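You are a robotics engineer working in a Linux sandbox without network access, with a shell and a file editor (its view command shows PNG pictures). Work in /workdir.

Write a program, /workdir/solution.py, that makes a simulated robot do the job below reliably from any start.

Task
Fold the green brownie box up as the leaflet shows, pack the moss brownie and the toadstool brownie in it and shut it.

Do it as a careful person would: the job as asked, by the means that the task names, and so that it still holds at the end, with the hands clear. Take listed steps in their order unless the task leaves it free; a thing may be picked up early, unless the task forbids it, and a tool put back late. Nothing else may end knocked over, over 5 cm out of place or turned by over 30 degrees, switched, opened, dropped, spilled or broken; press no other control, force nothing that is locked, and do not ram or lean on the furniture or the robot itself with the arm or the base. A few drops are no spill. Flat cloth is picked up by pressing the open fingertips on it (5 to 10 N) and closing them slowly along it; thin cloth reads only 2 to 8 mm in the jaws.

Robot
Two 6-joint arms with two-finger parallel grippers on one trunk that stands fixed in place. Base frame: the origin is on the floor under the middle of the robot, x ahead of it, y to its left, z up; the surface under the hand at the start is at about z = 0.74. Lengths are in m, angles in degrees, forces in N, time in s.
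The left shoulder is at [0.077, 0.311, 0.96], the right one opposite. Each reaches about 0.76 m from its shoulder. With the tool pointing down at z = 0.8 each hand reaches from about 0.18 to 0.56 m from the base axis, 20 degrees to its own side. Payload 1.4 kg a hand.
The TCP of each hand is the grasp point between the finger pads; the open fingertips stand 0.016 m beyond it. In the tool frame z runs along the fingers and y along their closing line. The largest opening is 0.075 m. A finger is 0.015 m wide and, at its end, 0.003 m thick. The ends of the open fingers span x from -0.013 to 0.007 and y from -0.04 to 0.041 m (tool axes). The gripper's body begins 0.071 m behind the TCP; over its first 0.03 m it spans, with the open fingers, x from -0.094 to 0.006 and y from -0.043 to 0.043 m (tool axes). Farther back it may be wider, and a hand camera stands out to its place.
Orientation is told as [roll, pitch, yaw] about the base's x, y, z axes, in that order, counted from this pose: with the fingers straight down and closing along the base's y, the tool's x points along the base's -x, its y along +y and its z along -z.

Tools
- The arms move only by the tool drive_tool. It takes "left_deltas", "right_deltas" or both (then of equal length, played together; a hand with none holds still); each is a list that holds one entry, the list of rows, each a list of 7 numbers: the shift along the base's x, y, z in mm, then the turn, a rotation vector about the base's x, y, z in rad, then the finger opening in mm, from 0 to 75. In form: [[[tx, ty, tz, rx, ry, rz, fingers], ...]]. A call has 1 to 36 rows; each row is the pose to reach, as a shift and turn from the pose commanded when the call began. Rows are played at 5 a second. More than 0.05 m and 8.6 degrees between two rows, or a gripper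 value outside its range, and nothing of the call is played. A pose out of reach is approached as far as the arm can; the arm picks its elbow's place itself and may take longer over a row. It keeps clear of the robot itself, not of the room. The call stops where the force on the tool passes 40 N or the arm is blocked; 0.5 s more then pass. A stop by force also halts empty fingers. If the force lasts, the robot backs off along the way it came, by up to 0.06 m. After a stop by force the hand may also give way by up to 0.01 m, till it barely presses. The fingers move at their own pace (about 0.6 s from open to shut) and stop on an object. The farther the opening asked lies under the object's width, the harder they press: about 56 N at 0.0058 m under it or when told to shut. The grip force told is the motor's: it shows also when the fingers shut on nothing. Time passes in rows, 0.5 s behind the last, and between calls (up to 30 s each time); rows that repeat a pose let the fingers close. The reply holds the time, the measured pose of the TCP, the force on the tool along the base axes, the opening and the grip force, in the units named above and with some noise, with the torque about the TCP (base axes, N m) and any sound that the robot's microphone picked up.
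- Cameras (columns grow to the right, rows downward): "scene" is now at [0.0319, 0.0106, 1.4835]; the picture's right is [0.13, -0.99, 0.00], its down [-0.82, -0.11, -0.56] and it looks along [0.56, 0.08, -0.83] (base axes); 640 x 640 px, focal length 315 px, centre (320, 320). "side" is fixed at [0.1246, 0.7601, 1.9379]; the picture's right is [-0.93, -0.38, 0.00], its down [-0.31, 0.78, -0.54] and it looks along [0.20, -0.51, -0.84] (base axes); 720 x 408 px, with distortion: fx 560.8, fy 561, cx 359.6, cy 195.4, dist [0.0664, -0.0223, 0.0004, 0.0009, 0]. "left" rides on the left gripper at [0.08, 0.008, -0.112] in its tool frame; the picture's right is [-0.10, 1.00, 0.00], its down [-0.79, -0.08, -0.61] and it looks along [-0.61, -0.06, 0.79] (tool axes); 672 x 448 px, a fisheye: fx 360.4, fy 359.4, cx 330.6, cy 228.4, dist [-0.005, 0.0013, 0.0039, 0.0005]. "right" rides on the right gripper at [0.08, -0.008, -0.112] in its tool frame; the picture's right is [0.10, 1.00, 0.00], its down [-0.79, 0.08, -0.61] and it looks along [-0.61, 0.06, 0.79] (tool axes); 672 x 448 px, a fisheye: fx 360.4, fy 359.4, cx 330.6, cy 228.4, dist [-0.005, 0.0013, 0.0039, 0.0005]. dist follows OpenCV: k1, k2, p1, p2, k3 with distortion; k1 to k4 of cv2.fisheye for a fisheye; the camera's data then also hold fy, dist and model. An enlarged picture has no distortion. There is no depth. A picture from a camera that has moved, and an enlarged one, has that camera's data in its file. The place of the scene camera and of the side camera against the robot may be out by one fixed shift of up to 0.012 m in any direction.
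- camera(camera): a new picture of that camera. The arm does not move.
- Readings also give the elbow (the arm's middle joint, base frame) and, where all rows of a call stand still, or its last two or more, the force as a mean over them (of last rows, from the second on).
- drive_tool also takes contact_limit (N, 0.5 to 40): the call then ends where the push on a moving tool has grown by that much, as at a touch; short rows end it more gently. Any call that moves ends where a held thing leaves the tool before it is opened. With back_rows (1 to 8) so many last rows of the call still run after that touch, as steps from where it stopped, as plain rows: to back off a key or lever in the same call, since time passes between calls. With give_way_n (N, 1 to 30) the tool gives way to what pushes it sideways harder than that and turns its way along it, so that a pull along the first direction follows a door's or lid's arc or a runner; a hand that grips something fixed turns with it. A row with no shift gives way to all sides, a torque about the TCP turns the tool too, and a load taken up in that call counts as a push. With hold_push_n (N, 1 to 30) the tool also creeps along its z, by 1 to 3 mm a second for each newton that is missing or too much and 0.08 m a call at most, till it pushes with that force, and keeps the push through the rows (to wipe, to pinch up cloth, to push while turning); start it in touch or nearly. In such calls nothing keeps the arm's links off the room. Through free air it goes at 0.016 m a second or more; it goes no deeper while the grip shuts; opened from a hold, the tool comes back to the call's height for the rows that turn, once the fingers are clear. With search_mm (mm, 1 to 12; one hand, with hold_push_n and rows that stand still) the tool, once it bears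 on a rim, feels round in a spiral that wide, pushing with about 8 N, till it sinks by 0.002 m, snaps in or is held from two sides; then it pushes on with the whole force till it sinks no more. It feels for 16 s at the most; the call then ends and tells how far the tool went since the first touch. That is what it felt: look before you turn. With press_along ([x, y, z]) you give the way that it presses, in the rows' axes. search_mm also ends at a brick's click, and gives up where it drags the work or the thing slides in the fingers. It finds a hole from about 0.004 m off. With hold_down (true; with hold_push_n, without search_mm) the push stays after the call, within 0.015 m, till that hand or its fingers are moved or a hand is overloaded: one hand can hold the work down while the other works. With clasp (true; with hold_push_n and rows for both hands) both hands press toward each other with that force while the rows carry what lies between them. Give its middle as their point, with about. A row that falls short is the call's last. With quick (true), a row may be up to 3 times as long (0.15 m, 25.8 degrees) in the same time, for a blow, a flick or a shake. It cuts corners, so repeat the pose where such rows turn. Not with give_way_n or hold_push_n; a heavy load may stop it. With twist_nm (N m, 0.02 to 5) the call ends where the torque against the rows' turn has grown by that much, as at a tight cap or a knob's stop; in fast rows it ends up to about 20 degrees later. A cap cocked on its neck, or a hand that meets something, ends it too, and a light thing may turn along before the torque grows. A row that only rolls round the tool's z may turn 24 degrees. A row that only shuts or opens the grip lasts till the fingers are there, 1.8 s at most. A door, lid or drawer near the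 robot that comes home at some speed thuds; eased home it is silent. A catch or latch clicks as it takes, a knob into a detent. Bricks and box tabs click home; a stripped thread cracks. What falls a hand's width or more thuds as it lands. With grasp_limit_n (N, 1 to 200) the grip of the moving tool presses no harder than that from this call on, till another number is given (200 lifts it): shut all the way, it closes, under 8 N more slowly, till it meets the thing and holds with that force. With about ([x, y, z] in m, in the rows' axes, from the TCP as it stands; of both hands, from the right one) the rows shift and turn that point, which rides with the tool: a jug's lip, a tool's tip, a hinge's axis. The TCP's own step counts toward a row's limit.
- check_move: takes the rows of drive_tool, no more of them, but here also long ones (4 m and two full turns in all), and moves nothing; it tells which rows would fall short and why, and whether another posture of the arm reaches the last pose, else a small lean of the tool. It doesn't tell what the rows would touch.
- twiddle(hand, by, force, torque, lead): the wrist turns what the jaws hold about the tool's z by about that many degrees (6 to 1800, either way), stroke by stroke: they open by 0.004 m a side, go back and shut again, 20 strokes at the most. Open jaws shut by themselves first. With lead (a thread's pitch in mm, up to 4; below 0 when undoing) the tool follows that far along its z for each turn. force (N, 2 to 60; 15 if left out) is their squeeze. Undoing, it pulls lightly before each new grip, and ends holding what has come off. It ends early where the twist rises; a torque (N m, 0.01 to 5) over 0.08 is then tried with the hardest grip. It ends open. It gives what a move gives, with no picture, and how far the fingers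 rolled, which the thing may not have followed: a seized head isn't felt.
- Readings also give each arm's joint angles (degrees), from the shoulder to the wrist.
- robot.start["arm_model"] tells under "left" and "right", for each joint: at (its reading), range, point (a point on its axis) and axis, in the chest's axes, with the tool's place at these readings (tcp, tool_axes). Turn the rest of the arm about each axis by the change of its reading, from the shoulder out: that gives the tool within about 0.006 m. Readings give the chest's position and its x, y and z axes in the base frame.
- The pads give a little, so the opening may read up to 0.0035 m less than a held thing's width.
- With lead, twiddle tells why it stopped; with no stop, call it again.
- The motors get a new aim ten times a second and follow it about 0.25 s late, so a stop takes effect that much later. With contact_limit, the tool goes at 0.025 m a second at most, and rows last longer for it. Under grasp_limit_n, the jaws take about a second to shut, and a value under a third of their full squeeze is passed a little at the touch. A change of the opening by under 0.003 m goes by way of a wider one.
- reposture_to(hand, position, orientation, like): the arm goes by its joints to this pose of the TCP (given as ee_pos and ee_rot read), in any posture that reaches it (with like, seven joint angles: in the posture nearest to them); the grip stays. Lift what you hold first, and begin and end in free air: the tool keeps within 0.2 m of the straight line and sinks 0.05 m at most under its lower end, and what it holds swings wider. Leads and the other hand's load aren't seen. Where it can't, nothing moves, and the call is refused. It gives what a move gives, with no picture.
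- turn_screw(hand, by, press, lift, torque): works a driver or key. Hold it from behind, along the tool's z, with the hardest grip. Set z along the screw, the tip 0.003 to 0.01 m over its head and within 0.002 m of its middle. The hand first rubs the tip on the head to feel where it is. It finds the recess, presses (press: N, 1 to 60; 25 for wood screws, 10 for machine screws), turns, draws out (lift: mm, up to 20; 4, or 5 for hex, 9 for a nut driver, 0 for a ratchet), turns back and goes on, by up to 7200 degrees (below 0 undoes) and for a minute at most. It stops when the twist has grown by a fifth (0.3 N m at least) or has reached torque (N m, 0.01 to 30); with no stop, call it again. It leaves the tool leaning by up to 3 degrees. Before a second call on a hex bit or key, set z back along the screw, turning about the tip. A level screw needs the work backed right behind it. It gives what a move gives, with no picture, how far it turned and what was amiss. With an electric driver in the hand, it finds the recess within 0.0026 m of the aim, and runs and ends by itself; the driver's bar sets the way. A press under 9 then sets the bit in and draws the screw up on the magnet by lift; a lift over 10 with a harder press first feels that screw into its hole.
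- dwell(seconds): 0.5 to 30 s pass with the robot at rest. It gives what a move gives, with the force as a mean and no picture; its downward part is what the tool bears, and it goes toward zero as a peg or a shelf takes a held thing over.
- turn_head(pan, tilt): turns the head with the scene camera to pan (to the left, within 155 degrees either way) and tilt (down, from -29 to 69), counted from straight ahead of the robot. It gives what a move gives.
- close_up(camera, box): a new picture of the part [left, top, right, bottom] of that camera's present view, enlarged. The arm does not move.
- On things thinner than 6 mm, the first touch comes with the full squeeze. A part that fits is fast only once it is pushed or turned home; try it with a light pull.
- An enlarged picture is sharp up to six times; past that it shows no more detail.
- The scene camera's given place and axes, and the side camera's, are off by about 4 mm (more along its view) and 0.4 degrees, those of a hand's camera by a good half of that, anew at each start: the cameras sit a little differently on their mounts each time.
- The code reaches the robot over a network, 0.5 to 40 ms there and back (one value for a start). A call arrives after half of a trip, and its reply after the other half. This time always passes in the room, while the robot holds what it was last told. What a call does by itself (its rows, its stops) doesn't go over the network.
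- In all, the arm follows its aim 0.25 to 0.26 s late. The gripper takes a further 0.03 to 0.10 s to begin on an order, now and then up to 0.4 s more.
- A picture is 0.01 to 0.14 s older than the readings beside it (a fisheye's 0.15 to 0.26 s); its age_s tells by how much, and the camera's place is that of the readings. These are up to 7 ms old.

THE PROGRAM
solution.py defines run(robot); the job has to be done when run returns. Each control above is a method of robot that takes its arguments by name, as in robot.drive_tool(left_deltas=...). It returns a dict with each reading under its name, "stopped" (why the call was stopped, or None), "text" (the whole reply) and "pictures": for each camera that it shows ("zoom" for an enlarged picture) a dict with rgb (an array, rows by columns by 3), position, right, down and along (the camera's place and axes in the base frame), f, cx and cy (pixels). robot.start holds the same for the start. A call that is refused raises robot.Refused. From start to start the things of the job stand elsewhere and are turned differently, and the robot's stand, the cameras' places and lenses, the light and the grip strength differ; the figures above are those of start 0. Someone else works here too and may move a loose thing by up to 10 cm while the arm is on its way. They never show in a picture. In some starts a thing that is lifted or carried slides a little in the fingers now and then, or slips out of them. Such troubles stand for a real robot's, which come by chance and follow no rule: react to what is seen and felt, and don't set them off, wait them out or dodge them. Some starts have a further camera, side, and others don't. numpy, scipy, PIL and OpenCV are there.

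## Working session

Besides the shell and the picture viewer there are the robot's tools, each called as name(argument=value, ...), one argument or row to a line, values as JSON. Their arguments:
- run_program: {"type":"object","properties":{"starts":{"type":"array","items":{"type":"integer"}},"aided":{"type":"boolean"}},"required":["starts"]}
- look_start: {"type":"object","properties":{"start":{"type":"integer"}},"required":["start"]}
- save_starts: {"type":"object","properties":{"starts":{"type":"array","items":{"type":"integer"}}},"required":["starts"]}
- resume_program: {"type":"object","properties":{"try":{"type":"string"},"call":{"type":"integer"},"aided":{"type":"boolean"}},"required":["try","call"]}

Start 0 reads:
clock: 0.0
left_ee_pos: [0.2709, 0.4587, 0.9807]
left_ee_rot: [0.4, 0.2, 0.6]
left_contact_force: [0.4, -0.6, 0.6]
left_moment: [0.01, 0.03, 0.01]
left_finger_gap: 0.075
left_grip_force: 0.1
left_joint angles: [-31.7, 6.1, 0.0, 98.0, 75.8, 90.5, -31.1]
left_elbow: [0.101, 0.325, 1.2231]
right_ee_pos: [0.3525, -0.1756, 0.9499]
right_ee_rot: [1.0, 0.1, 0.6]
right_contact_force: [-0.2, -1.1, -0.7]
right_moment: [-0.01, 0.0, 0.02]
right_finger_gap: 0.075
right_grip_force: 0.0
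right_joint angles: [19.9, 19.1, 0.0, 89.0, 71.6, 89.0, 19.3]
right_elbow: [0.16, -0.2638, 1.209]
chest position: [0.0001, -0.0, 0.9602]
chest axes: [[1.0, -0.0004, 0.0], [0.0004, 1.0, 0.0], [0.0, 0.0, 1.0]]
head pan, tilt: [7.8, 55.9]
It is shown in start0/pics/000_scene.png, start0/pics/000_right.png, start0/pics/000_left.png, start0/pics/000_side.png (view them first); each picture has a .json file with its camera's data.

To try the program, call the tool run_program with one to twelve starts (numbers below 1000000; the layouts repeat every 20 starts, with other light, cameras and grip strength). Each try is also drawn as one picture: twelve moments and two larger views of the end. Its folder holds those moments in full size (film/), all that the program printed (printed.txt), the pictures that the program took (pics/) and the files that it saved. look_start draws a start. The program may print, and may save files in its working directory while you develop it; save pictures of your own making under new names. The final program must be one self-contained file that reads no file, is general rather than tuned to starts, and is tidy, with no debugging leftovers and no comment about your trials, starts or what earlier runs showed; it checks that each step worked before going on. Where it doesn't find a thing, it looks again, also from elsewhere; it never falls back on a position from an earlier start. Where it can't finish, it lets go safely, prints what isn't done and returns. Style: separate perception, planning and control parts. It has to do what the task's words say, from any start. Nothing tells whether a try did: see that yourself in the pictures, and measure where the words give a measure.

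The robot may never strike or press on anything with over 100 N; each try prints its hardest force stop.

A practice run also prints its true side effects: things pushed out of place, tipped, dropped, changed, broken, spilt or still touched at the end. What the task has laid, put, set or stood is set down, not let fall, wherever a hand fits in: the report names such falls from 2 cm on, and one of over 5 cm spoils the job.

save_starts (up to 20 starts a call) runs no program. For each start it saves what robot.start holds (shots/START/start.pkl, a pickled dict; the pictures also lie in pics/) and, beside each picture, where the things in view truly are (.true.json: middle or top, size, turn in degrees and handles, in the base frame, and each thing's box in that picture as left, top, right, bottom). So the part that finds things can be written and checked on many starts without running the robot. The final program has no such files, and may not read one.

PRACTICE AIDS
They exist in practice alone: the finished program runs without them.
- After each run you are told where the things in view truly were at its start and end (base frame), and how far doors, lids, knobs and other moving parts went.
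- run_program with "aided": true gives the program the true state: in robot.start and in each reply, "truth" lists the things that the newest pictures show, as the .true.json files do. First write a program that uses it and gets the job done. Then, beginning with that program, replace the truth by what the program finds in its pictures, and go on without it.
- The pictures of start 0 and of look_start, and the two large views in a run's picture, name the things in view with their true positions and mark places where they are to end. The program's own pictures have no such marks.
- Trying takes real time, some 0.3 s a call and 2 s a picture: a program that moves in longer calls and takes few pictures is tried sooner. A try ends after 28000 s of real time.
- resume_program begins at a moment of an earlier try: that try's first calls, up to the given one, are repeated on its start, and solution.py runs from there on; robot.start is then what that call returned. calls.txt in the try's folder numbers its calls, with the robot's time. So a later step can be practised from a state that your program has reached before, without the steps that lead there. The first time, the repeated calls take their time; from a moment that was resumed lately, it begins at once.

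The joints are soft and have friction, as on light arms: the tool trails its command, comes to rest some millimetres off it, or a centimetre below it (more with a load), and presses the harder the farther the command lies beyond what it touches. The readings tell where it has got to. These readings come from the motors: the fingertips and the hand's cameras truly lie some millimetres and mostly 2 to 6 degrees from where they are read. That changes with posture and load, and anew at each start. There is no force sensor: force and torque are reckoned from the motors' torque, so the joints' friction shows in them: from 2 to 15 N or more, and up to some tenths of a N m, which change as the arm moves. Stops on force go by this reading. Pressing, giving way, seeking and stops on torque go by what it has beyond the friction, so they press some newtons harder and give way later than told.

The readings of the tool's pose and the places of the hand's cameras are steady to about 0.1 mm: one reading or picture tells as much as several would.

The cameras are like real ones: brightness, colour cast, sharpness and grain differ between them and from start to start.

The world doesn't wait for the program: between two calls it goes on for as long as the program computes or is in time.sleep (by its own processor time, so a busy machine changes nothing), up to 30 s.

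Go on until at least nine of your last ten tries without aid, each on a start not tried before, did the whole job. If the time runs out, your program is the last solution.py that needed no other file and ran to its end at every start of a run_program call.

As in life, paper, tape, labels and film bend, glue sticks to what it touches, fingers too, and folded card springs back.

```bash
cd /workdir; ls -laR . | head -50; cat start0/pics/*.json; nproc; free -g
```

```text
.:
total 16
drwxr-xr-x  4 agent agent 4096 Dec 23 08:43 .
drwxr-xr-x 22 root  root  4096 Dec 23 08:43 ..
drwxr-xr-x  2 agent agent 4096 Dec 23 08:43 pics
drwxr-xr-x  3 agent agent 4096 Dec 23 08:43 start0

./pics:
total 8
drwxr-xr-x 2 agent agent 4096 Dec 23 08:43 .
drwxr-xr-x 4 agent agent 4096 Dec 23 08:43 ..

./start0:
total 12
drwxr-xr-x 3 agent agent 4096 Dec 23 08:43 .
drwxr-xr-x 4 agent agent 4096 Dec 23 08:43 ..
drwxr-xr-x 2 agent agent 4096 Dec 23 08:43 pics

./start0/pics:
total 1820
drwxr-xr-x 2 agent agent   4096 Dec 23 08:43 .
drwxr-xr-x 3 agent agent   4096 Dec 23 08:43 ..
-rw-r--r-- 1 agent agent    274 Jan  1  1970 000_left.json
-rw-r--r-- 1 agent agent 362077 Jan  1  1970 000_left.png
-rw-r--r-- 1 agent agent    270 Jan  1  1970 000_right.json
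-rw-r--r-- 1 agent agent 398301 Jan  1  1970 000_right.png
-rw-r--r-- 1 agent agent    198 Jan  1  1970 000_scene.json
-rw-r--r-- 1 agent agent 579394 Jan  1  1970 000_scene.png
-rw-r--r-- 1 agent agent    275 Jan  1  1970 000_side.json
-rw-r--r-- 1 agent agent 490230 Jan  1  1970 000_side.png
{"position": [0.1916, 0.4646, 1.0946], "right": [0.0862, 0.9963, 0.0057], "down": [0.7902, -0.0719, 0.6086], "along": [0.6068, -0.0479, -0.7934], "f": 360.4, "cx": 330.6, "cy": 228.4, "fy": 359.4, "dist": [-0.005, 0.0013, 0.0039, 0.0005], "model": "fisheye", "age_s": 0.237}{"position": [0.274, -0.1866, 1.0625], "right": [-0.108, 0.994, 0.0155], "down": [0.787, 0.0759, 0.6123], "along": [0.6075, 0.0783, -0.7905], "f": 360.4, "cx": 330.6, "cy": 228.4, "fy": 359.4, "dist": [-0.005, 0.0013, 0.0039, 0.0005], "model": "fisheye", "age_s": 0.224}{"position": [0.0319, 0.0106, 1.4835], "right": [0.1345, -0.9909, 0.0], "down": [-0.8208, -0.1114, -0.5603], "along": [0.5552, 0.0753, -0.8283], "f": 314.9, "cx": 320.0, "cy": 320.0, "age_s": 0.032}{"position": [0.1246, 0.7601, 1.9379], "right": [-0.927, -0.375, 0.0], "down": [-0.3145, 0.7773, -0.5448], "along": [0.2043, -0.5051, -0.8385], "f": 560.8, "cx": 359.6, "cy": 195.4, "fy": 561.0, "dist": [0.0664, -0.0223, 0.0004, 0.0009, 0], "model": "radial", "age_s": 0.053}2
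               total        used        free      shared  buff/cache   available
Mem:               3           0           3           0           0           3
Swap:              0           0           0
```

View /workdir/start0/pics/000_scene.png

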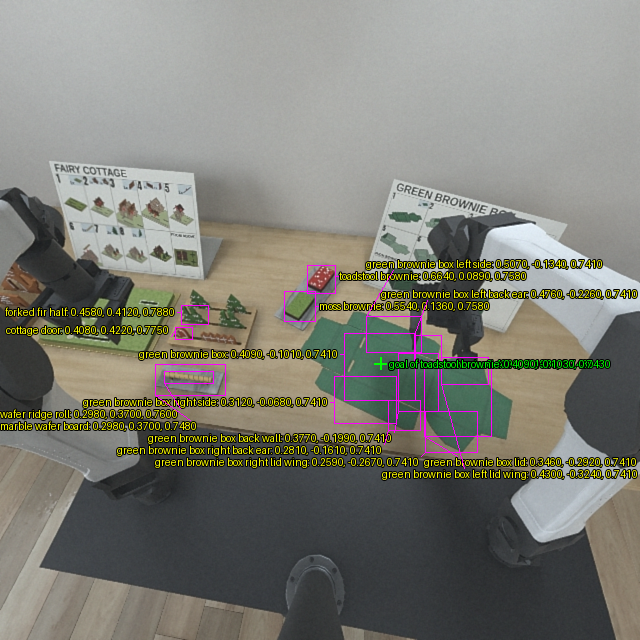

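View /workdir/start0/pics/000_right.png

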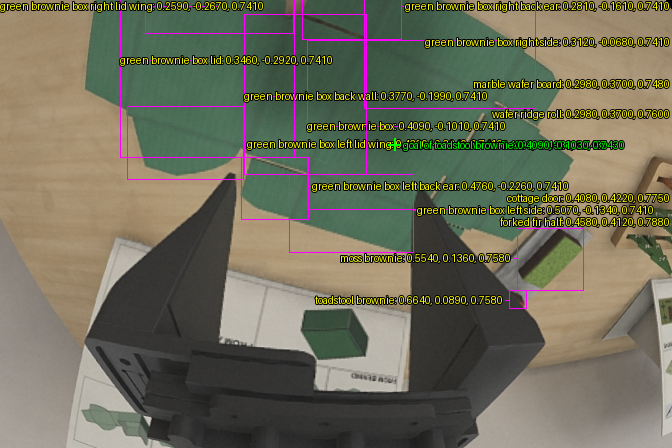

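View /workdir/start0/pics/000_left.png

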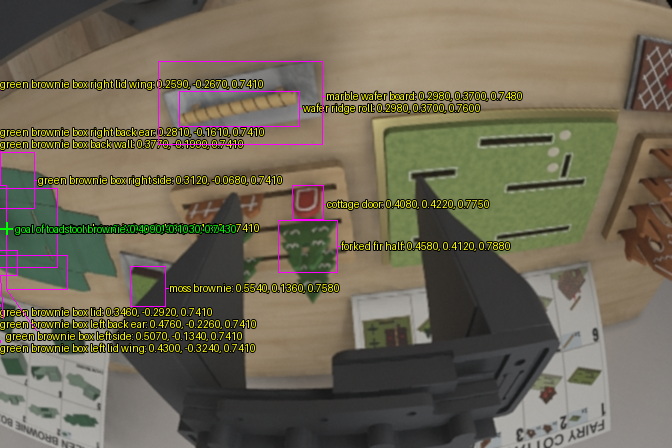

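View /workdir/start0/pics/000_side.png

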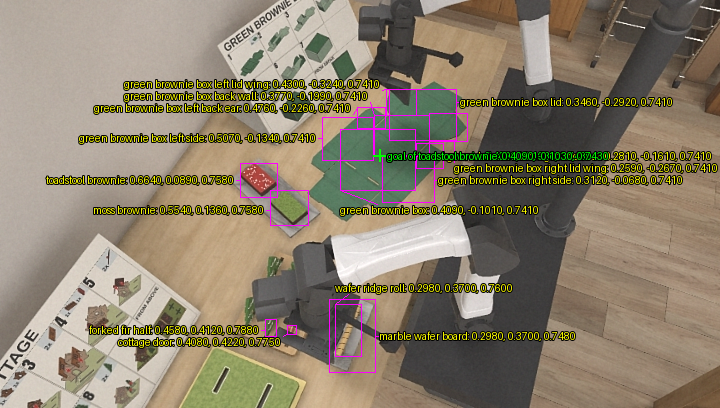

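save_starts(
  starts=[0,1,2,3,4,5,6,7,8,9,10,11,12,13,14,15,16,17,18,19],
)

```text
shots/0: start.pkl, pics/000_scene.true.json, pics/000_right.true.json, pics/000_left.true.json, pics/000_side.true.json
shots/1: start.pkl, pics/000_scene.true.json, pics/000_right.true.json, pics/000_left.true.json, pics/000_side.true.json
shots/2: start.pkl, pics/000_scene.true.json, pics/000_right.true.json, pics/000_left.true.json, pics/000_side.true.json
shots/3: start.pkl, pics/000_scene.true.json, pics/000_right.true.json, pics/000_left.true.json, pics/000_side.true.json
shots/4: start.pkl, pics/000_scene.true.json, pics/000_right.true.json, pics/000_left.true.json, pics/000_side.true.json
shots/5: start.pkl, pics/000_scene.true.json, pics/000_right.true.json, pics/000_left.true.json, pics/000_side.true.json
shots/6: start.pkl, pics/000_scene.true.json, pics/000_right.true.json, pics/000_left.true.json, pics/000_side.true.json
shots/7: start.pkl, pics/000_scene.true.json, pics/000_right.true.json, pics/000_left.true.json, pics/000_side.true.json
shots/8: start.pkl, pics/000_scene.true.json, pics/000_right.true.json, pics/000_left.true.json, pics/000_side.true.json
shots/9: start.pkl, pics/000_scene.true.json, pics/000_right.true.json, pics/000_left.true.json, pics/000_side.true.json
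shots/10: start.pkl, pics/000_scene.true.json, pics/000_right.true.json, pics/000_left.true.json, pics/000_side.true.json
shots/11: start.pkl, pics/000_scene.true.json, pics/000_right.true.json, pics/000_left.true.json, pics/000_side.true.json
shots/12: start.pkl, pics/000_scene.true.json, pics/000_right.true.json, pics/000_left.true.json, pics/000_side.true.json
shots/13: start.pkl, pics/000_scene.true.json, pics/000_right.true.json, pics/000_left.true.json, pics/000_side.true.json
shots/14: start.pkl, pics/000_scene.true.json, pics/000_right.true.json, pics/000_left.true.json, pics/000_side.true.json
shots/15: start.pkl, pics/000_scene.true.json, pics/000_right.true.json, pics/000_left.true.json, pics/000_side.true.json
shots/16: start.pkl, pics/000_scene.true.json, pics/000_right.true.json, pics/000_left.true.json, pics/000_side.true.json
shots/17: start.pkl, pics/000_scene.true.json, pics/000_right.true.json, pics/000_left.true.json, pics/000_side.true.json
shots/18: start.pkl, pics/000_scene.true.json, pics/000_right.true.json, pics/000_left.true.json, pics/000_side.true.json
shots/19: start.pkl, pics/000_scene.true.json, pics/000_right.true.json, pics/000_left.true.json, pics/000_side.true.json
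```

```bash
cd /workdir; ls shots/0 shots/0/pics; python3 -c "
import pickle,json
s=pickle.load(open('shots/0/start.pkl','rb'))
for k,v in s.items():
    if k=='pictures':
        for c,p in v.items():
            print(c,{a:(b if a!='rgb' else b.shape) for a,b in p.items()})
    else: print(k,repr(v))
"; cat shots/0/pics/000_scene.true.json; python3 --version; pip list 2>/dev/null
```

```text
shots/0:
pics
start.pkl

shots/0/pics:
000_left.json
000_left.png
000_left.true.json
000_right.json
000_right.png
000_right.true.json
000_scene.json
000_scene.png
000_scene.true.json
000_side.json
000_side.png
000_side.true.json
stopped None
text 'clock: 0.0\nleft_ee_pos: [0.2709, 0.4587, 0.9807]\nleft_ee_rot: [0.4, 0.2, 0.6]\nleft_contact_force: [0.4, -0.6, 0.6]\nleft_moment: [0.01, 0.03, 0.01]\nleft_finger_gap: 0.075\nleft_grip_force: 0.1\nleft_joint angles: [-31.7, 6.1, 0.0, 98.0, 75.8, 90.5, -31.1]\nleft_elbow: [0.101, 0.325, 1.2231]\nright_ee_pos: [0.3525, -0.1756, 0.9499]\nright_ee_rot: [1.0, 0.1, 0.6]\nright_contact_force: [-0.2, -1.1, -0.7]\nright_moment: [-0.01, 0.0, 0.02]\nright_finger_gap: 0.075\nright_grip_force: 0.0\nright_joint angles: [19.9, 19.1, 0.0, 89.0, 71.6, 89.0, 19.3]\nright_elbow: [0.16, -0.2638, 1.209]\nchest position: [0.0001, -0.0, 0.9602]\nchest axes: [[1.0, -0.0004, 0.0], [0.0004, 1.0, 0.0], [0.0, 0.0, 1.0]]\nhead pan, tilt: [7.8, 55.9]'
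clock 0.0
left_ee_pos [0.2709, 0.4587, 0.9807]
left_ee_rot [0.4, 0.2, 0.6]
left_contact_force [0.4, -0.6, 0.6]
left_moment [0.01, 0.03, 0.01]
left_finger_gap 0.075
left_grip_force 0.1
left_joint angles [-31.7, 6.1, 0.0, 98.0, 75.8, 90.5, -31.1]
left_elbow [0.101, 0.325, 1.2231]
right_ee_pos [0.3525, -0.1756, 0.9499]
right_ee_rot [1.0, 0.1, 0.6]
right_contact_force [-0.2, -1.1, -0.7]
right_moment [-0.01, 0.0, 0.02]
right_finger_gap 0.075
right_grip_force 0.0
right_joint angles [19.9, 19.1, 0.0, 89.0, 71.6, 89.0, 19.3]
right_elbow [0.16, -0.2638, 1.209]
chest position [0.0001, -0.0, 0.9602]
chest axes [[1.0, -0.0004, 0.0], [0.0004, 1.0, 0.0], [0.0, 0.0, 1.0]]
head pan, tilt [7.8, 55.9]
scene {'position': array([0.0319, 0.0106, 1.4835]), 'right': array([ 0.1345, -0.9909,  0.    ]), 'down': array([-0.8208, -0.1114, -0.5603]), 'along': array([ 0.5552,  0.0753, -0.8283]), 'f': 314.9, 'cx': 320.0, 'cy': 320.0, 'age_s': 0.032, 'rgb': (640, 640, 3)}
right {'position': array([ 0.274 , -0.1866,  1.0625]), 'right': array([-0.108 ,  0.994 ,  0.0155]), 'down': array([0.787 , 0.0759, 0.6123]), 'along': array([ 0.6075,  0.0783, -0.7905]), 'f': 360.4, 'cx': 330.6, 'cy': 228.4, 'fy': 359.4, 'dist': array([-0.005 ,  0.0013,  0.0039,  0.0005]), 'model': 'fisheye', 'age_s': 0.224, 'rgb': (448, 672, 3)}
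left {'position': array([0.1916, 0.4646, 1.0946]), 'right': array([0.0862, 0.9963, 0.0057]), 'down': array([ 0.7902, -0.0719,  0.6086]), 'along': array([ 0.6068, -0.0479, -0.7934]), 'f': 360.4, 'cx': 330.6, 'cy': 228.4, 'fy': 359.4, 'dist': array([-0.005 ,  0.0013,  0.0039,  0.0005]), 'model': 'fisheye', 'age_s': 0.237, 'rgb': (448, 672, 3)}
side {'position': array([0.1246, 0.7601, 1.9379]), 'right': array([-0.927, -0.375,  0.   ]), 'down': array([-0.3145,  0.7773, -0.5448]), 'along': array([ 0.2043, -0.5051, -0.8385]), 'f': 560.8, 'cx': 359.6, 'cy': 195.4, 'fy': 561.0, 'dist': array([ 0.0664, -0.0223,  0.0004,  0.0009,  0.    ]), 'model': 'radial', 'age_s': 0.053, 'rgb': (408, 720, 3)}
arm_model {'left': {'at': [-31.75, 6.09, 0.0, 98.03, 75.82, 90.49, -31.1], 'range': [[-148.0, 173.0], [-88.0, 118.0], [0.0, 0.0], [2.0, 175.0], [-88.0, 88.0], [2.0, 178.0], [-118.0, 118.0]], 'point': [[0.06, 0.3, -0.0409], [0.077, 0.3105, 0.0], [0.077, 0.3105, 0.0], [0.1008, 0.3252, 0.2625], [0.3153, 0.458, 0.2609], [0.349, 0.4788, 0.187], [0.3152, 0.4583, 0.1516]], 'axis': [[0.0, 0.0, -1.0], [-0.5262, 0.8504, 0.0], [0.0, 0.0, 0.0], [-0.5262, 0.8504, 0.0], [-0.5262, 0.8504, 0.0], [0.8504, 0.5262, 0.001], [0.0036, -0.0078, 1.0]], 'slides': [False, False, False, False, False, False, False], 'tcp': [0.2708, 0.4588, 0.0208], 'tool_axes': [[-0.9999, -0.0113, 0.0035], [-0.0113, 0.9999, 0.0078], [-0.0036, 0.0078, -1.0]]}, 'right': {'at': [19.94, 19.1, 0.0, 89.05, 71.58, 89.05, 19.32], 'range': [[-148.0, 173.0], [-88.0, 118.0], [0.0, 0.0], [2.0, 175.0], [-88.0, 88.0], [2.0, 178.0], [-118.0, 118.0]], 'point': [[0.06, -0.3, -0.0409], [0.0788, -0.2932, 0.0], [0.0788, -0.2932, 0.0], [0.16, -0.2637, 0.2495], [0.3964, -0.1779, 0.2302], [0.4339, -0.1644, 0.1564], [0.3967, -0.1772, 0.1209]], 'axis': [[0.0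, 0.0, 1.0], [-0.341, 0.9401, 0.0], [0.0, 0.0, 0.0], [-0.341, 0.9401, 0.0], [-0.341, 0.9401, 0.0], [-0.9401, -0.341, -0.0048], [-0.0011, 0.0173, -0.9999]], 'slides': [False, False, False, False, False, False, False], 'tcp': [0.3526, -0.1754, -0.0101], 'tool_axes': [[-0.9999, -0.0107, 0.0009], [-0.0107, 0.9998, 0.0173], [-0.0011, 0.0173, -0.9999]]}}
{"time_s": 0.0, "things": [{"name": "green brownie box", "centre": [0.409, -0.101, 0.741], "size": [0.143, 0.143, 0.003], "yaw": 162.0, "tilt": 0, "foot_top_z": [0.74, 0.743], "box": [344, 333, 415, 400]}, {"name": "moss brownie", "centre": [0.554, 0.136, 0.758], "size": [0.05, 0.085, 0.02], "yaw": -113.0, "tilt": 0, "foot_top_z": [0.748, 0.768], "box": [284, 291, 315, 321]}, {"name": "green brownie box inside", "top": [0.409, -0.103, 0.743], "size": [0.116, 0.106], "yaw": 162.0}, {"name": "toadstool brownie", "centre": [0.664, 0.089, 0.758], "size": [0.05, 0.085, 0.02], "yaw": -113.0, "tilt": 0, "foot_top_z": [0.748, 0.768], "box": [307, 265, 335, 293]}, {"name": "green brownie box back wall", "centre": [0.377, -0.199, 0.741], "moves": "turns", "axis": [-0.95, 0.32, 0.0], "pivot": [0.387, -0.169, 0.741], "now": -0.0, "shut_open": [90.0, 0.0], "box": [398, 353, 438, 411]}, {"name": "green brownie box right back ear", "centre": [0.281, -0.161, 0.741], "handles": [[0.278, -0.184, 0.741]], "moves": "turns", "axis": [-0.95, 0.32, 0.0], "pivot": [0.289, -0.133, 0.741], "now": 0.0, "shut_open": [90.0, 0.0], "box": [388, 400, 420, 430]}, {"name": "green brownie box right side", "centre": [0.312, -0.068, 0.741], "moves": "turns", "axis": [0.32, 0.95, 0.0], "pivot": [0.342, -0.078, 0.741], "now": -0.0, "shut_open": [90.0, 0.0], "box": [334, 376, 396, 423]}, {"name": "green brownie box lid", "centre": [0.346, -0.292, 0.741], "moves": "turns",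 "axis": [-0.95, 0.32, 0.0], "pivot": [0.367, -0.229, 0.741], "now": -0.0, "shut_open": [90.0, 0.0], "box": [424, 364, 491, 436]}, {"name": "wafer ridge roll", "centre": [0.298, 0.37, 0.76], "size": [0.013, 0.12, 0.013], "yaw": 0.0, "tilt": 0, "foot_top_z": [0.753, 0.766], "box": [164, 371, 213, 383]}, {"name": "green brownie box right lid wing", "centre": [0.259, -0.267, 0.741], "handles": [[0.231, -0.274, 0.741]], "moves": "turns", "axis": [0.32, 0.95, 0.0], "pivot": [0.282, -0.271, 0.741], "now": 0.0, "shut_open": [90.0, 0.0], "box": [425, 411, 477, 452]}, {"name": "green brownie box left back ear", "centre": [0.476, -0.226, 0.741], "handles": [[0.457, -0.244, 0.741]], "moves": "turns", "axis": [-0.95, 0.32, 0.0], "pivot": [0.486, -0.199, 0.741], "now": 0.0, "shut_open": [90.0, 0.0], "box": [414, 335, 441, 361]}, {"name": "cottage door", "centre": [0.408, 0.422, 0.775], "size": [0.03, 0.007, 0.058], "yaw": -90.0, "tilt": 0, "foot_top_z": [0.746, 0.804], "box": [175, 327, 192, 339]}, {"name": "marble wafer board", "centre": [0.298, 0.37, 0.748], "size": [0.16, 0.06, 0.016], "yaw": -90.0, "tilt": 0, "foot_top_z": [0.74, 0.756], "box": [155, 364, 225, 395]}, {"name": "green brownie box left side", "centre": [0.507, -0.134, 0.741], "moves": "turns", "axis": [-0.32, -0.95, 0.0], "pivot": [0.477, -0.124, 0.741], "now": -0.0, "shut_open": [90.0, 0.0], "box": [366, 316, 421, 352]}, {"name": "green brownie box left lid wing", "centre": [0.43, -0.324, 0.741], "handles": [[0.448, -0.347, 0.741]], "moves": "turns", "axis": [-0.32, -0.95, 0.0], "pivot": [0.409, -0.313, 0.741], "now": 0.0, "shut_open": [90.0, 0.0], "box": [441, 357, 488, 384]}, {"name": "forked fir half", "centre": [0.458, 0.412, 0.788], "size": [0.072, 0.007, 0.084], "yaw": -90.0, "tilt": 0, "foot_top_z": [0.746,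 0.83], "box": [181, 305, 208, 324]}]}Python 3.13.15
```

```bash
cd /workdir; mkdir -p tmp; python3 -c "
import numpy, scipy, cv2, PIL; print(numpy.__version__, scipy.__version__, cv2.__version__, PIL.__version__)
try:
    import matplotlib; print('mpl')
except Exception as e: print(e)
import pickle,json
from PIL import Image
ims=[]
for i in range(20):
    s=pickle.load(open(f'shots/{i}/start.pkl','rb'))
    ims.append(s['pictures']['scene']['rgb'][120:480])
    t=json.load(open(f'shots/{i}/pics/000_scene.true.json'))
    d={x['name']:x for x in t['things']}
    print(i,list(s['pictures']), s['head pan, tilt'], s['left_ee_pos'], s['right_ee_pos'])
    for n in ['green brownie box','moss brownie','toadstool brownie']:
        if n in d: print('    ',n,d[n]['centre'],d[n]['size'],d[n]['yaw'])
import numpy as np
for k in range(0,20,6):
    a=ims[k:k+6]
    while len(a)<6: a.append(np.zeros_like(a[0]))
    Image.fromarray(np.vstack([np.hstack(a[0:2]),np.hstack(a[2:4]),np.hstack(a[4:6])])).save(f'tmp/m{k}.png')
"
```

```text
2.3.5 1.16.1 4.12.0 12.3.0
No module named 'matplotlib'
0 ['scene', 'right', 'left', 'side'] [7.8, 55.9] [0.2709, 0.4587, 0.9807] [0.3525, -0.1756, 0.9499]
     green brownie box [0.409, -0.101, 0.741] [0.143, 0.143, 0.003] 162.0
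     moss brownie [0.554, 0.136, 0.758] [0.05, 0.085, 0.02] -113.0
     toadstool brownie [0.664, 0.089, 0.758] [0.05, 0.085, 0.02] -113.0
1 ['scene', 'right', 'left', 'side'] [-6.8, 64.9] [0.3565, 0.1774, 0.9508] [0.2934, -0.1583, 0.9916]
     green brownie box [0.27, -0.127, 0.741] [0.143, 0.143, 0.003] -177.0
     moss brownie [0.402, 0.192, 0.758] [0.05, 0.085, 0.02] -113.0
     toadstool brownie [0.513, 0.146, 0.758] [0.05, 0.085, 0.02] -113.0
2 ['scene', 'right', 'left', 'side'] [4.0, 66.8] [0.2793, 0.1874, 1.0237] [0.3247, -0.0731, 0.9495]
     green brownie box [0.368, -0.106, 0.741] [0.143, 0.143, 0.003] -179.0
     moss brownie [0.259, 0.208, 0.758] [0.05, 0.085, 0.02] -93.0
     toadstool brownie [0.379, 0.202, 0.758] [0.05, 0.085, 0.02] -93.0
3 ['scene', 'right', 'left', 'side'] [-3.4, 60.4] [0.3581, 0.17, 0.9504] [0.3027, -0.139, 1.0183]
     green brownie box [0.489, -0.118, 0.741] [0.143, 0.143, 0.003] 151.0
     moss brownie [0.385, 0.184, 0.758] [0.05, 0.085, 0.02] -79.0
     toadstool brownie [0.502, 0.208, 0.758] [0.05, 0.085, 0.02] -79.0
4 ['scene', 'right', 'left', 'side'] [-10.3, 51.7] [0.3546, 0.4854, 0.9525] [0.2864, -0.1703, 1.0182]
     green brownie box [0.365, -0.176, 0.741] [0.143, 0.143, 0.003] 171.0
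     moss brownie [0.345, 0.155, 0.758] [0.05, 0.085, 0.02] -109.0
     toadstool brownie [0.459, 0.117, 0.758] [0.05, 0.085, 0.02] -109.0
5 ['scene', 'right', 'left', 'side'] [5.3, 68.8] [0.2174, 0.5121, 1.0126] [0.3708, -0.4491, 0.9499]
     green brownie box [0.331, -0.052, 0.741] [0.143, 0.143, 0.003] -175.0
     moss brownie [0.467, 0.325, 0.758] [0.05, 0.085, 0.02] 103.0
     toadstool brownie [0.35, 0.298, 0.758] [0.05, 0.085, 0.02] 103.0
6 ['scene', 'right', 'left', 'side'] [4.6, 55.7] [0.2707, 0.4489, 0.977] [0.3468, -0.1883, 0.9495]
     green brownie box [0.448, -0.182, 0.741] [0.143, 0.143, 0.003] 156.0
     moss brownie [0.554, 0.151, 0.758] [0.05, 0.085, 0.02] -120.0
     toadstool brownie [0.658, 0.092, 0.758] [0.05, 0.085, 0.02] -120.0
7 ['scene', 'right', 'left', 'side'] [15.6, 66.2] [0.3342, 0.2966, 0.9492] [0.2709, 0.0168, 0.9505]
     green brownie box [0.272, -0.033, 0.741] [0.143, 0.143, 0.003] 167.0
     moss brownie [0.417, 0.313, 0.758] [0.05, 0.085, 0.02] 108.0
     toadstool brownie [0.303, 0.275, 0.758] [0.05, 0.085, 0.02] 108.0
8 ['scene', 'right', 'left', 'side'] [-1.8, 54.0] [0.267, 0.4547, 0.9882] [0.3116, -0.1147, 0.9765]
     green brownie box [0.405, -0.176, 0.741] [0.143, 0.143, 0.003] 158.0
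     moss brownie [0.344, 0.172, 0.758] [0.05, 0.085, 0.02] -105.0
     toadstool brownie [0.46, 0.142, 0.758] [0.05, 0.085, 0.02] -105.0
9 ['scene', 'right', 'left', 'side'] [-10.4, 63.8] [0.371, 0.4517, 0.9523] [0.3214, -0.233, 0.9964]
     green brownie box [0.365, -0.219, 0.741] [0.143, 0.143, 0.003] 166.0
     moss brownie [0.369, 0.096, 0.758] [0.05, 0.085, 0.02] -101.0
     toadstool brownie [0.487, 0.073, 0.758] [0.05, 0.085, 0.02] -101.0
10 ['scene', 'right', 'left', 'side'] [1.1, 63.9] [0.2886, 0.5623, 0.9505] [0.2641, -0.0566, 0.9504]
     green brownie box [0.301, -0.074, 0.741] [0.143, 0.143, 0.003] -179.0
     moss brownie [0.508, 0.193, 0.758] [0.05, 0.085, 0.02] 91.0
     toadstool brownie [0.388, 0.19, 0.758] [0.05, 0.085, 0.02] 91.0
11 ['scene', 'right', 'left', 'side'] [-2.7, 60.8] [0.2678, 0.4606, 0.9798] [0.3037, -0.1351, 1.0058]
     green brownie box [0.394, -0.152, 0.741] [0.143, 0.143, 0.003] 169.0
     moss brownie [0.406, 0.136, 0.758] [0.05, 0.085, 0.02] -91.0
     toadstool brownie [0.526, 0.133, 0.758] [0.05, 0.085, 0.02] -91.0
12 ['scene', 'right', 'left', 'side'] [11.8, 63.1] [0.2628, 0.2988, 0.9485] [0.2706, -0.016, 0.9501]
     green brownie box [0.358, 0.021, 0.741] [0.143, 0.143, 0.003] 161.0
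     moss brownie [0.465, 0.263, 0.758] [0.05, 0.085, 0.02] 73.0
     toadstool brownie [0.35, 0.298, 0.758] [0.05, 0.085, 0.02] 73.0
13 ['scene', 'right', 'left', 'side'] [-3.4, 45.9] [0.3251, 0.5201, 0.9506] [0.3478, -0.1849, 0.9494]
     green brownie box [0.447, -0.144, 0.741] [0.143, 0.143, 0.003] 179.0
     moss brownie [0.452, 0.139, 0.758] [0.05, 0.085, 0.02] -88.0
     toadstool brownie [0.572, 0.142, 0.758] [0.05, 0.085, 0.02] -88.0
14 ['scene', 'right', 'left', 'side'] [6.9, 66.7] [0.3518, 0.1815, 0.9492] [0.326, -0.0774, 0.9491]
     green brownie box [0.276, -0.108, 0.741] [0.143, 0.143, 0.003] -166.0
     moss brownie [0.425, 0.257, 0.758] [0.05, 0.085, 0.02] 100.0
     toadstool brownie [0.307, 0.237, 0.758] [0.05, 0.085, 0.02] 100.0
15 ['scene', 'right', 'left', 'side'] [5.8, 68.8] [0.2672, 0.4537, 1.0002] [0.3516, -0.1781, 0.9498]
     green brownie box [0.305, -0.119, 0.741] [0.143, 0.143, 0.003] 176.0
     moss brownie [0.519, 0.138, 0.758] [0.05, 0.085, 0.02] 81.0
     toadstool brownie [0.401, 0.156, 0.758] [0.05, 0.085, 0.02] 81.0
16 ['scene', 'right', 'left', 'side'] [1.1, 59.2] [0.3536, 0.1799, 0.9502] [0.3027, -0.1375, 1.0164]
     green brownie box [0.352, -0.098, 0.741] [0.143, 0.143, 0.003] -171.0
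     moss brownie [0.576, 0.132, 0.758] [0.05, 0.085, 0.02] 95.0
     toadstool brownie [0.457, 0.122, 0.758] [0.05, 0.085, 0.02] 95.0
17 ['scene', 'right', 'left', 'side'] [3.9, 59.4] [0.2814, 0.4293, 0.9847] [0.3204, -0.233, 0.9957]
     green brownie box [0.352, -0.173, 0.741] [0.143, 0.143, 0.003] -165.0
     moss brownie [0.553, 0.045, 0.758] [0.05, 0.085, 0.02] -7.0
     toadstool brownie [0.568, 0.164, 0.758] [0.05, 0.085, 0.02] -7.0
18 ['scene', 'right', 'left', 'side'] [-9.9, 68.8] [0.2537, 0.4713, 0.989] [0.3116, -0.1119, 0.9503]
     green brownie box [0.356, -0.153, 0.741] [0.143, 0.143, 0.003] 177.0
     moss brownie [0.597, 0.188, 0.758] [0.05, 0.085, 0.02] 84.0
     toadstool brownie [0.478, 0.199, 0.758] [0.05, 0.085, 0.02] 84.0
19 ['scene', 'right', 'left', 'side'] [-22.2, 57.8] [0.3634, 0.4716, 0.9505] [0.3285, -0.2234, 0.987]
     green brownie box [0.345, -0.189, 0.741] [0.143, 0.143, 0.003] -170.0
     moss brownie [0.554, 0.114, 0.758] [0.05, 0.085, 0.02] 107.0
     toadstool brownie [0.44, 0.079, 0.758] [0.05, 0.085, 0.02] 107.0
```

View /workdir/tmp/m0.png

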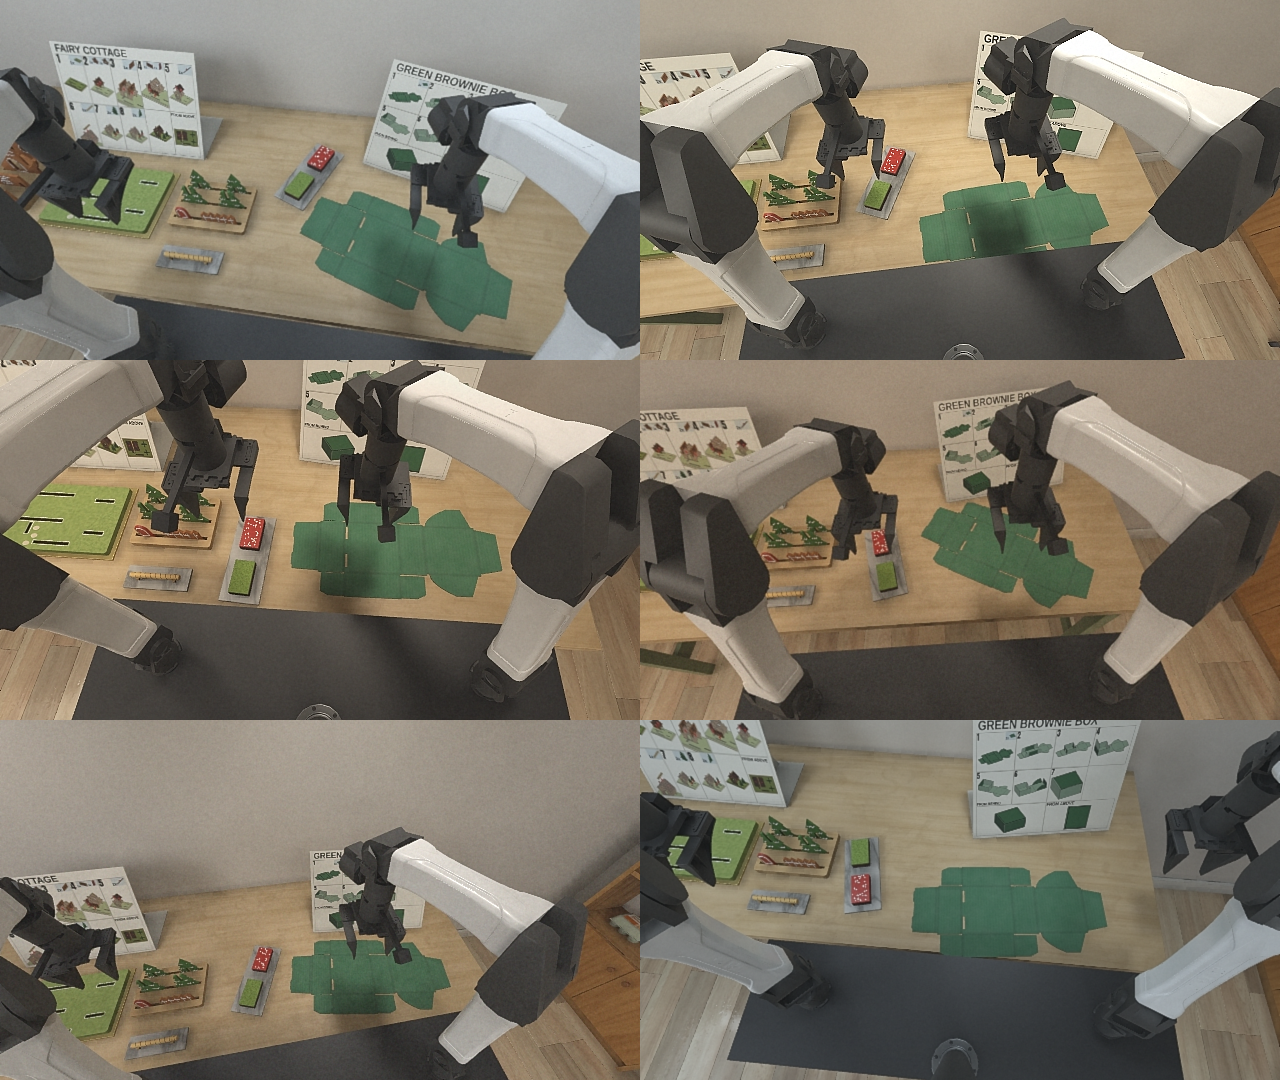

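View /workdir/tmp/m6.png

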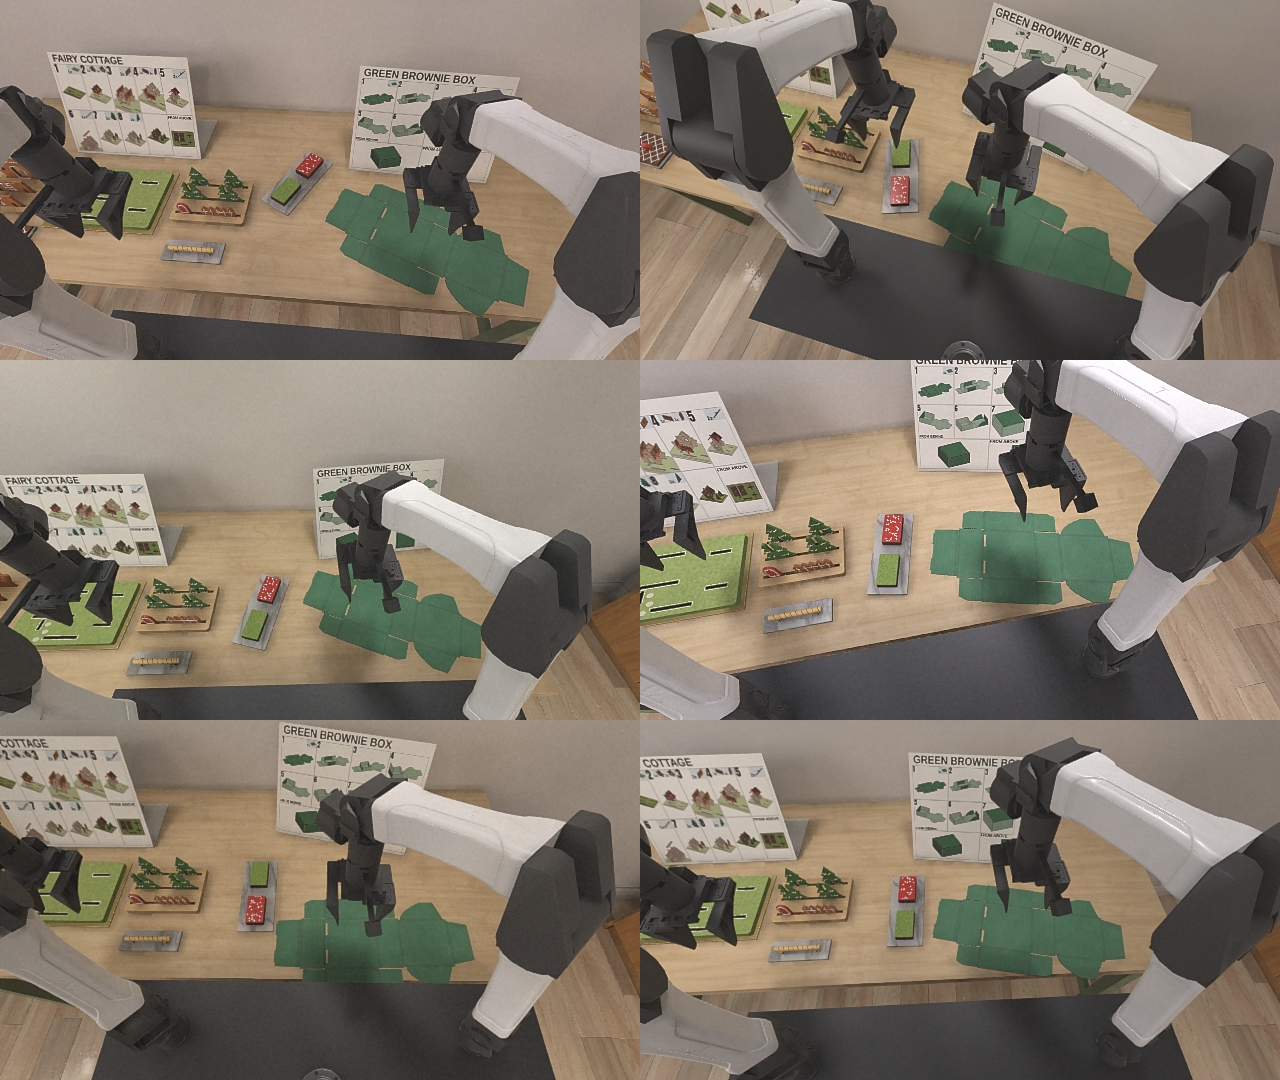

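View /workdir/tmp/m12.png

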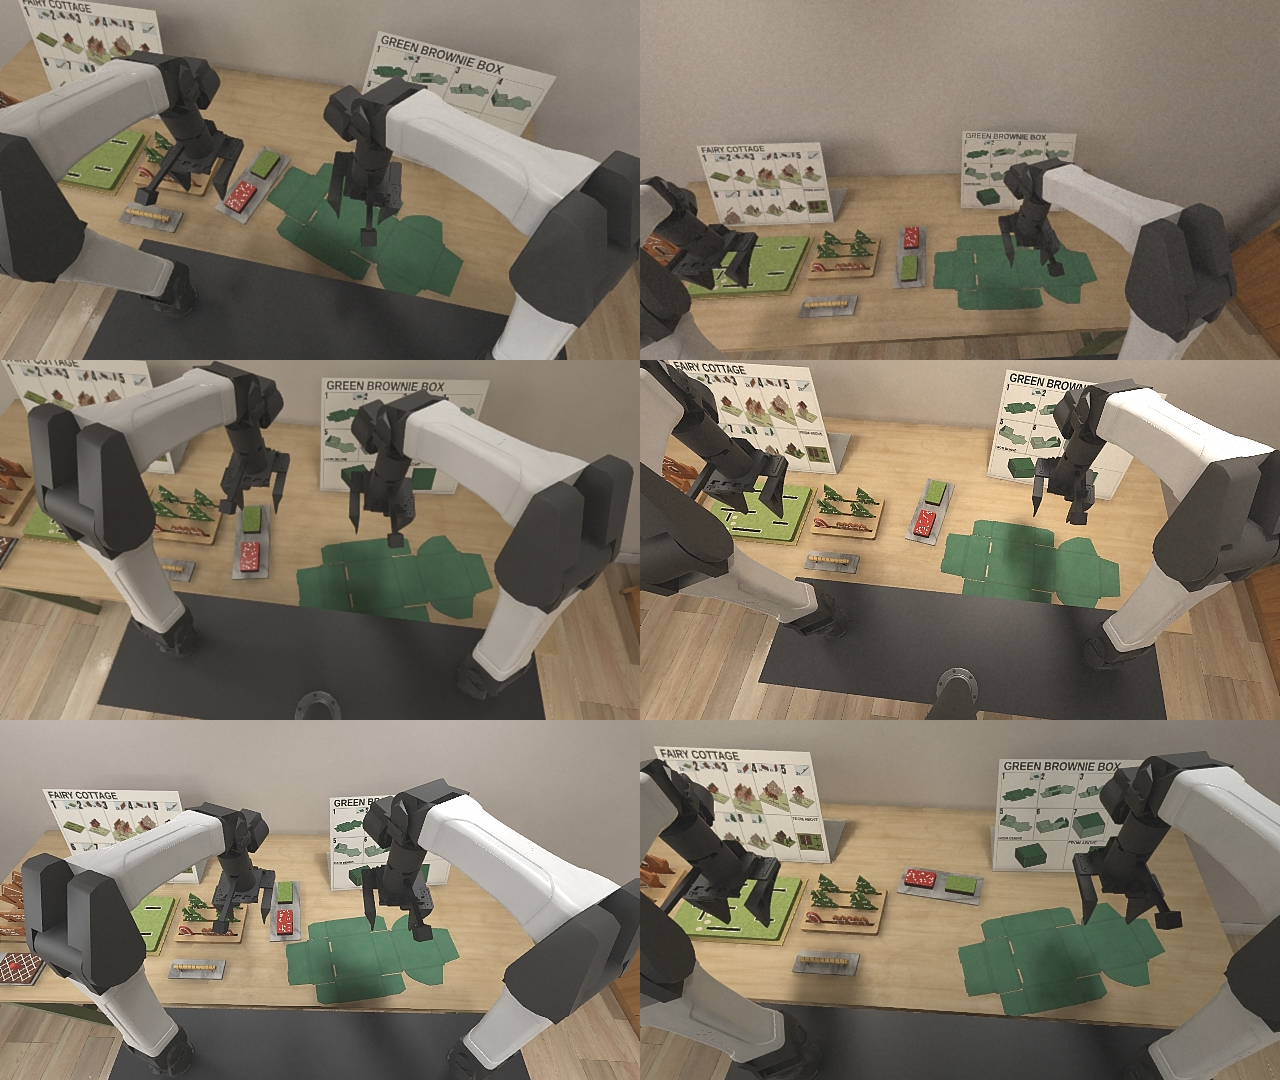

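```bash
cd /workdir; cat > solution.py <<'EOF'
import numpy as np
def run(robot):
    r=robot.turn_head(pan=-10,tilt=50)
    print(r['text']); print(r.keys())
    r=robot.camera(camera='scene')
    p=r['pictures']['scene']
    def proj(P):
        d=np.array(P)-p['position']; z=d@p['along']
        return p['cx']+p['f']*(d@p['right'])/z, p['cy']+p['f']*(d@p['down'])/z
    u,v=proj([0.63,-0.2,0.86]); print(u,v)
    u=int(u);v=int(v)
    r=robot.close_up(camera='scene',box=[u-90,v-90,u+90,v+90])
    print(r['text']); print({k:(v_ if k!='rgb' else v_.shape) for k,v_ in r['pictures']['zoom'].items()})
    for du in (-45,45):
        for dv in (-40,30):
            robot.close_up(camera='scene',box=[u+du-50,v+dv-50,u+du+50,v+dv+50])
    r=robot.turn_head(pan=-10,tilt=69)
    r=robot.camera(camera='scene')
    p=r['pictures']['scene']
    u,v=proj([0.33,-0.13,0.74]); print(u,v)
    u=int(u);v=int(v)
    r=robot.close_up(camera='scene',box=[u-120,v-120,u+120,v+120])
    for du in (-60,0,60):
        robot.close_up(camera='scene',box=[u+du-60,v-60,u+du+60,v+60])
EOF
```

```text
(no output)
```

run_program(
  starts=[5],
  aided=true,
)

```text
start 5: the program ran to its end; ended at 3 s after 13 calls; force stops 0; side effects: none; picture: runs/002_start5/film.png
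truly, at the start (base frame, m): green brownie box middle [0.331, -0.052, 0.741], turned -175.0 degrees; moss brownie middle [0.467, 0.325, 0.758], turned 103.0 degrees; green brownie box inside top [0.331, -0.054, 0.743], turned -175.0 degrees; toadstool brownie middle [0.35, 0.298, 0.758], turned 103.0 degrees; green brownie box lid flap middle [0.359, -0.345, 0.741], turned to -0.0 degrees (shut 90.0, open 0.0); wafer ridge roll middle [0.298, 0.52, 0.76], turned 0.0 degrees; marble wafer board middle [0.298, 0.52, 0.748], turned -90.0 degrees; green brownie box lid middle [0.35, -0.252, 0.741], turned to -0.0 degrees (shut 90.0, open 0.0); green brownie box left lid wing middle [0.44, -0.247, 0.741], turned to 0.0 degrees (shut 90.0, open 0.0); green brownie box right lid wing middle [0.26, -0.264, 0.741], turned to 0.0 degrees (shut 90.0, open 0.0); cottage fence middle [0.408, 0.475, 0.771], turned -90.0 degrees; cottage door middle [0.408, 0.572, 0.775], turned -90.0 degrees; forked fir half middle [0.458, 0.458, 0.788], turned -90.0 degrees; forked fir half middle [0.458, 0.562, 0.788], turned -90.0 degrees; fir drying rack middle [0.458, 0.51, 0.749], turned -90.0 degrees; green brownie box back wall middle [0.341, -0.155, 0.741], turned to -0.0 degrees (shut 90.0, open 0.0)
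truly, at the end (base frame, m): green brownie box middle [0.331, -0.052, 0.741], turned -175.0 degrees; moss brownie middle [0.467, 0.325, 0.758], turned 103.0 degrees; green brownie box inside top [0.331, -0.054, 0.743], turned -175.0 degrees; toadstool brownie middle [0.35, 0.298, 0.758], turned 103.0 degrees; green brownie box lid flap middle [0.359, -0.345, 0.741], turned to -0.0 degrees (shut 90.0, open 0.0); wafer ridge roll middle [0.298, 0.52, 0.76], turned 0.0 degrees; marble wafer board middle [0.298, 0.52, 0.748], turned -90.0 degrees; green brownie box lid middle [0.35, -0.252, 0.741], turned to -0.0 degrees (shut 90.0, open 0.0); green brownie box left lid wing middle [0.44, -0.247, 0.741], turned to 0.0 degrees (shut 90.0, open 0.0); green brownie box right lid wing middle [0.26, -0.264, 0.741], turned to 0.0 degrees (shut 90.0, open 0.0); cottage fence middle [0.408, 0.475, 0.771], turned -90.0 degrees; cottage door middle [0.408, 0.572, 0.775], turned -90.0 degrees; forked fir half middle [0.458, 0.458, 0.788], turned -90.0 degrees; forked fir half middle [0.458, 0.562, 0.788], turned -90.0 degrees; fir drying rack middle [0.458, 0.51, 0.749], turned -90.0 degrees; green brownie box back wall middle [0.341, -0.155, 0.741], turned to -0.0 degrees (shut 90.0, open 0.0)
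truly, parts that move: green brownie box lid flap turns from 90 (shut) to 0 (open) degrees: -0 at the start, -0 to -0 on the way, -0 at the end; green brownie box lid turns from 90 (shut) to 0 (open) degrees: -0 at the start, -0 to -0 on the way, -0 at the end; green brownie box left lid wing turns from 90 (shut) to 0 (open) degrees: 0 at the start, 0 to 0 on the way, 0 at the end; green brownie box right lid wing turns from 90 (shut) to 0 (open) degrees: 0 at the start, 0 to 0 on the way, 0 at the end; green brownie box back wall turns from 90 (shut) to 0 (open) degrees: -0 at the start, -0 to -0 on the way, -0 at the end
clock: 1.3
left_ee_pos: [0.2172, 0.5122, 1.0126]
left_ee_rot: [0.7, 0.6, 0.9]
left_contact_force: [-0.1, 0.1, 0.3]
left_moment: [0.02, 0.0, 0.01]
left_finger_gap: 0.0749
left_grip_force: 0.2
left_joint angles: [-46.1, 4.7, 0.0, 92.3, 82.8, 90.9, -45.2]
left_elbow: [0.089, 0.3301, 1.223]
right_ee_pos: [0.371, -0.449, 0.9499]
right_ee_rot: [-0.7, -0.4, -0.7]
right_contact_force: [0.5, 0.3, -0.2]
right_moment: [0.01, 0.0, 0.0]
right_finger_gap: 0.0749
right_grip_force: 0.0
right_joint angles: [-22.7, 24.7, 0.0, 81.1, 73.5, 90.5, -22.0]
right_elbow: [0.1801, -0.3498, 1.1998]
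chest position: [0.0002, -0.0001, 0.9599]
chest axes: [[1.0, 0.0, 0.0], [0.0, 1.0, 0.0], [0.0, 0.0, 1.0]]
head pan, tilt: [-10.1, 50.0]
dict_keys(['stopped', 'text', 'clock', 'left_ee_pos', 'left_ee_rot', 'left_contact_force', 'left_moment', 'left_finger_gap', 'left_grip_force', 'left_joint angles', 'left_elbow', 'right_ee_pos', 'right_ee_rot', 'right_contact_force', 'right_moment', 'right_finger_gap', 'right_grip_force', 'right_joint angles', 'right_elbow', 'chest position', 'chest axes', 'head pan, tilt', 'truth', 'pictures'])
345.74682472555844 298.9920910823032
3.56 times; it has an f, cx and cy of its own
{'position': array([ 0.0383, -0.015 ,  1.4921]), 'right': array([-0.1751, -0.9846,  0.    ]), 'down': array([-0.7536,  0.134 , -0.6435]), 'along': array([ 0.6336, -0.1127, -0.7655]), 'f': 1025.5, 'cx': 231.1, 'cy': 398.2, 'age_s': 0.101, 'rgb': (640, 640, 3)}
342.44664669095465 303.3071824058418
```

```bash
cd /workdir; ls -R runs | head -80; cat runs/002_start5/calls.txt
```

```text
runs:
002_start5

runs/002_start5:
calls.txt
film
film.png
pics
printed.txt
solution.py

runs/002_start5/film:
00_0s.png
01_0s.png
02_1s.png
03_1s.png
04_1s.png
05_1s.png
06_3s.png
07_3s.png
08_3s.png
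09_3s.png
10_3s.png
11_3s.png

runs/002_start5/pics:
000_left.json
000_left.png
000_right.json
000_right.png
000_scene.json
000_scene.png
000_side.json
000_side.png
002_scene.json
002_scene.png
003_zoom.json
003_zoom.png
004_zoom.json
004_zoom.png
005_zoom.json
005_zoom.png
006_zoom.json
006_zoom.png
007_zoom.json
007_zoom.png
009_scene.json
009_scene.png
010_zoom.json
010_zoom.png
011_zoom.json
011_zoom.png
012_zoom.json
012_zoom.png
013_zoom.json
013_zoom.png
1 1.3 s turn_head
2 1.3 s camera
3 1.3 s close_up
4 1.4 s close_up
5 1.4 s close_up
6 1.5 s close_up
7 1.5 s close_up
8 2.8 s turn_head
9 2.8 s camera
10 2.8 s close_up
11 2.9 s close_up
12 2.9 s close_up
13 3.0 s close_up
```

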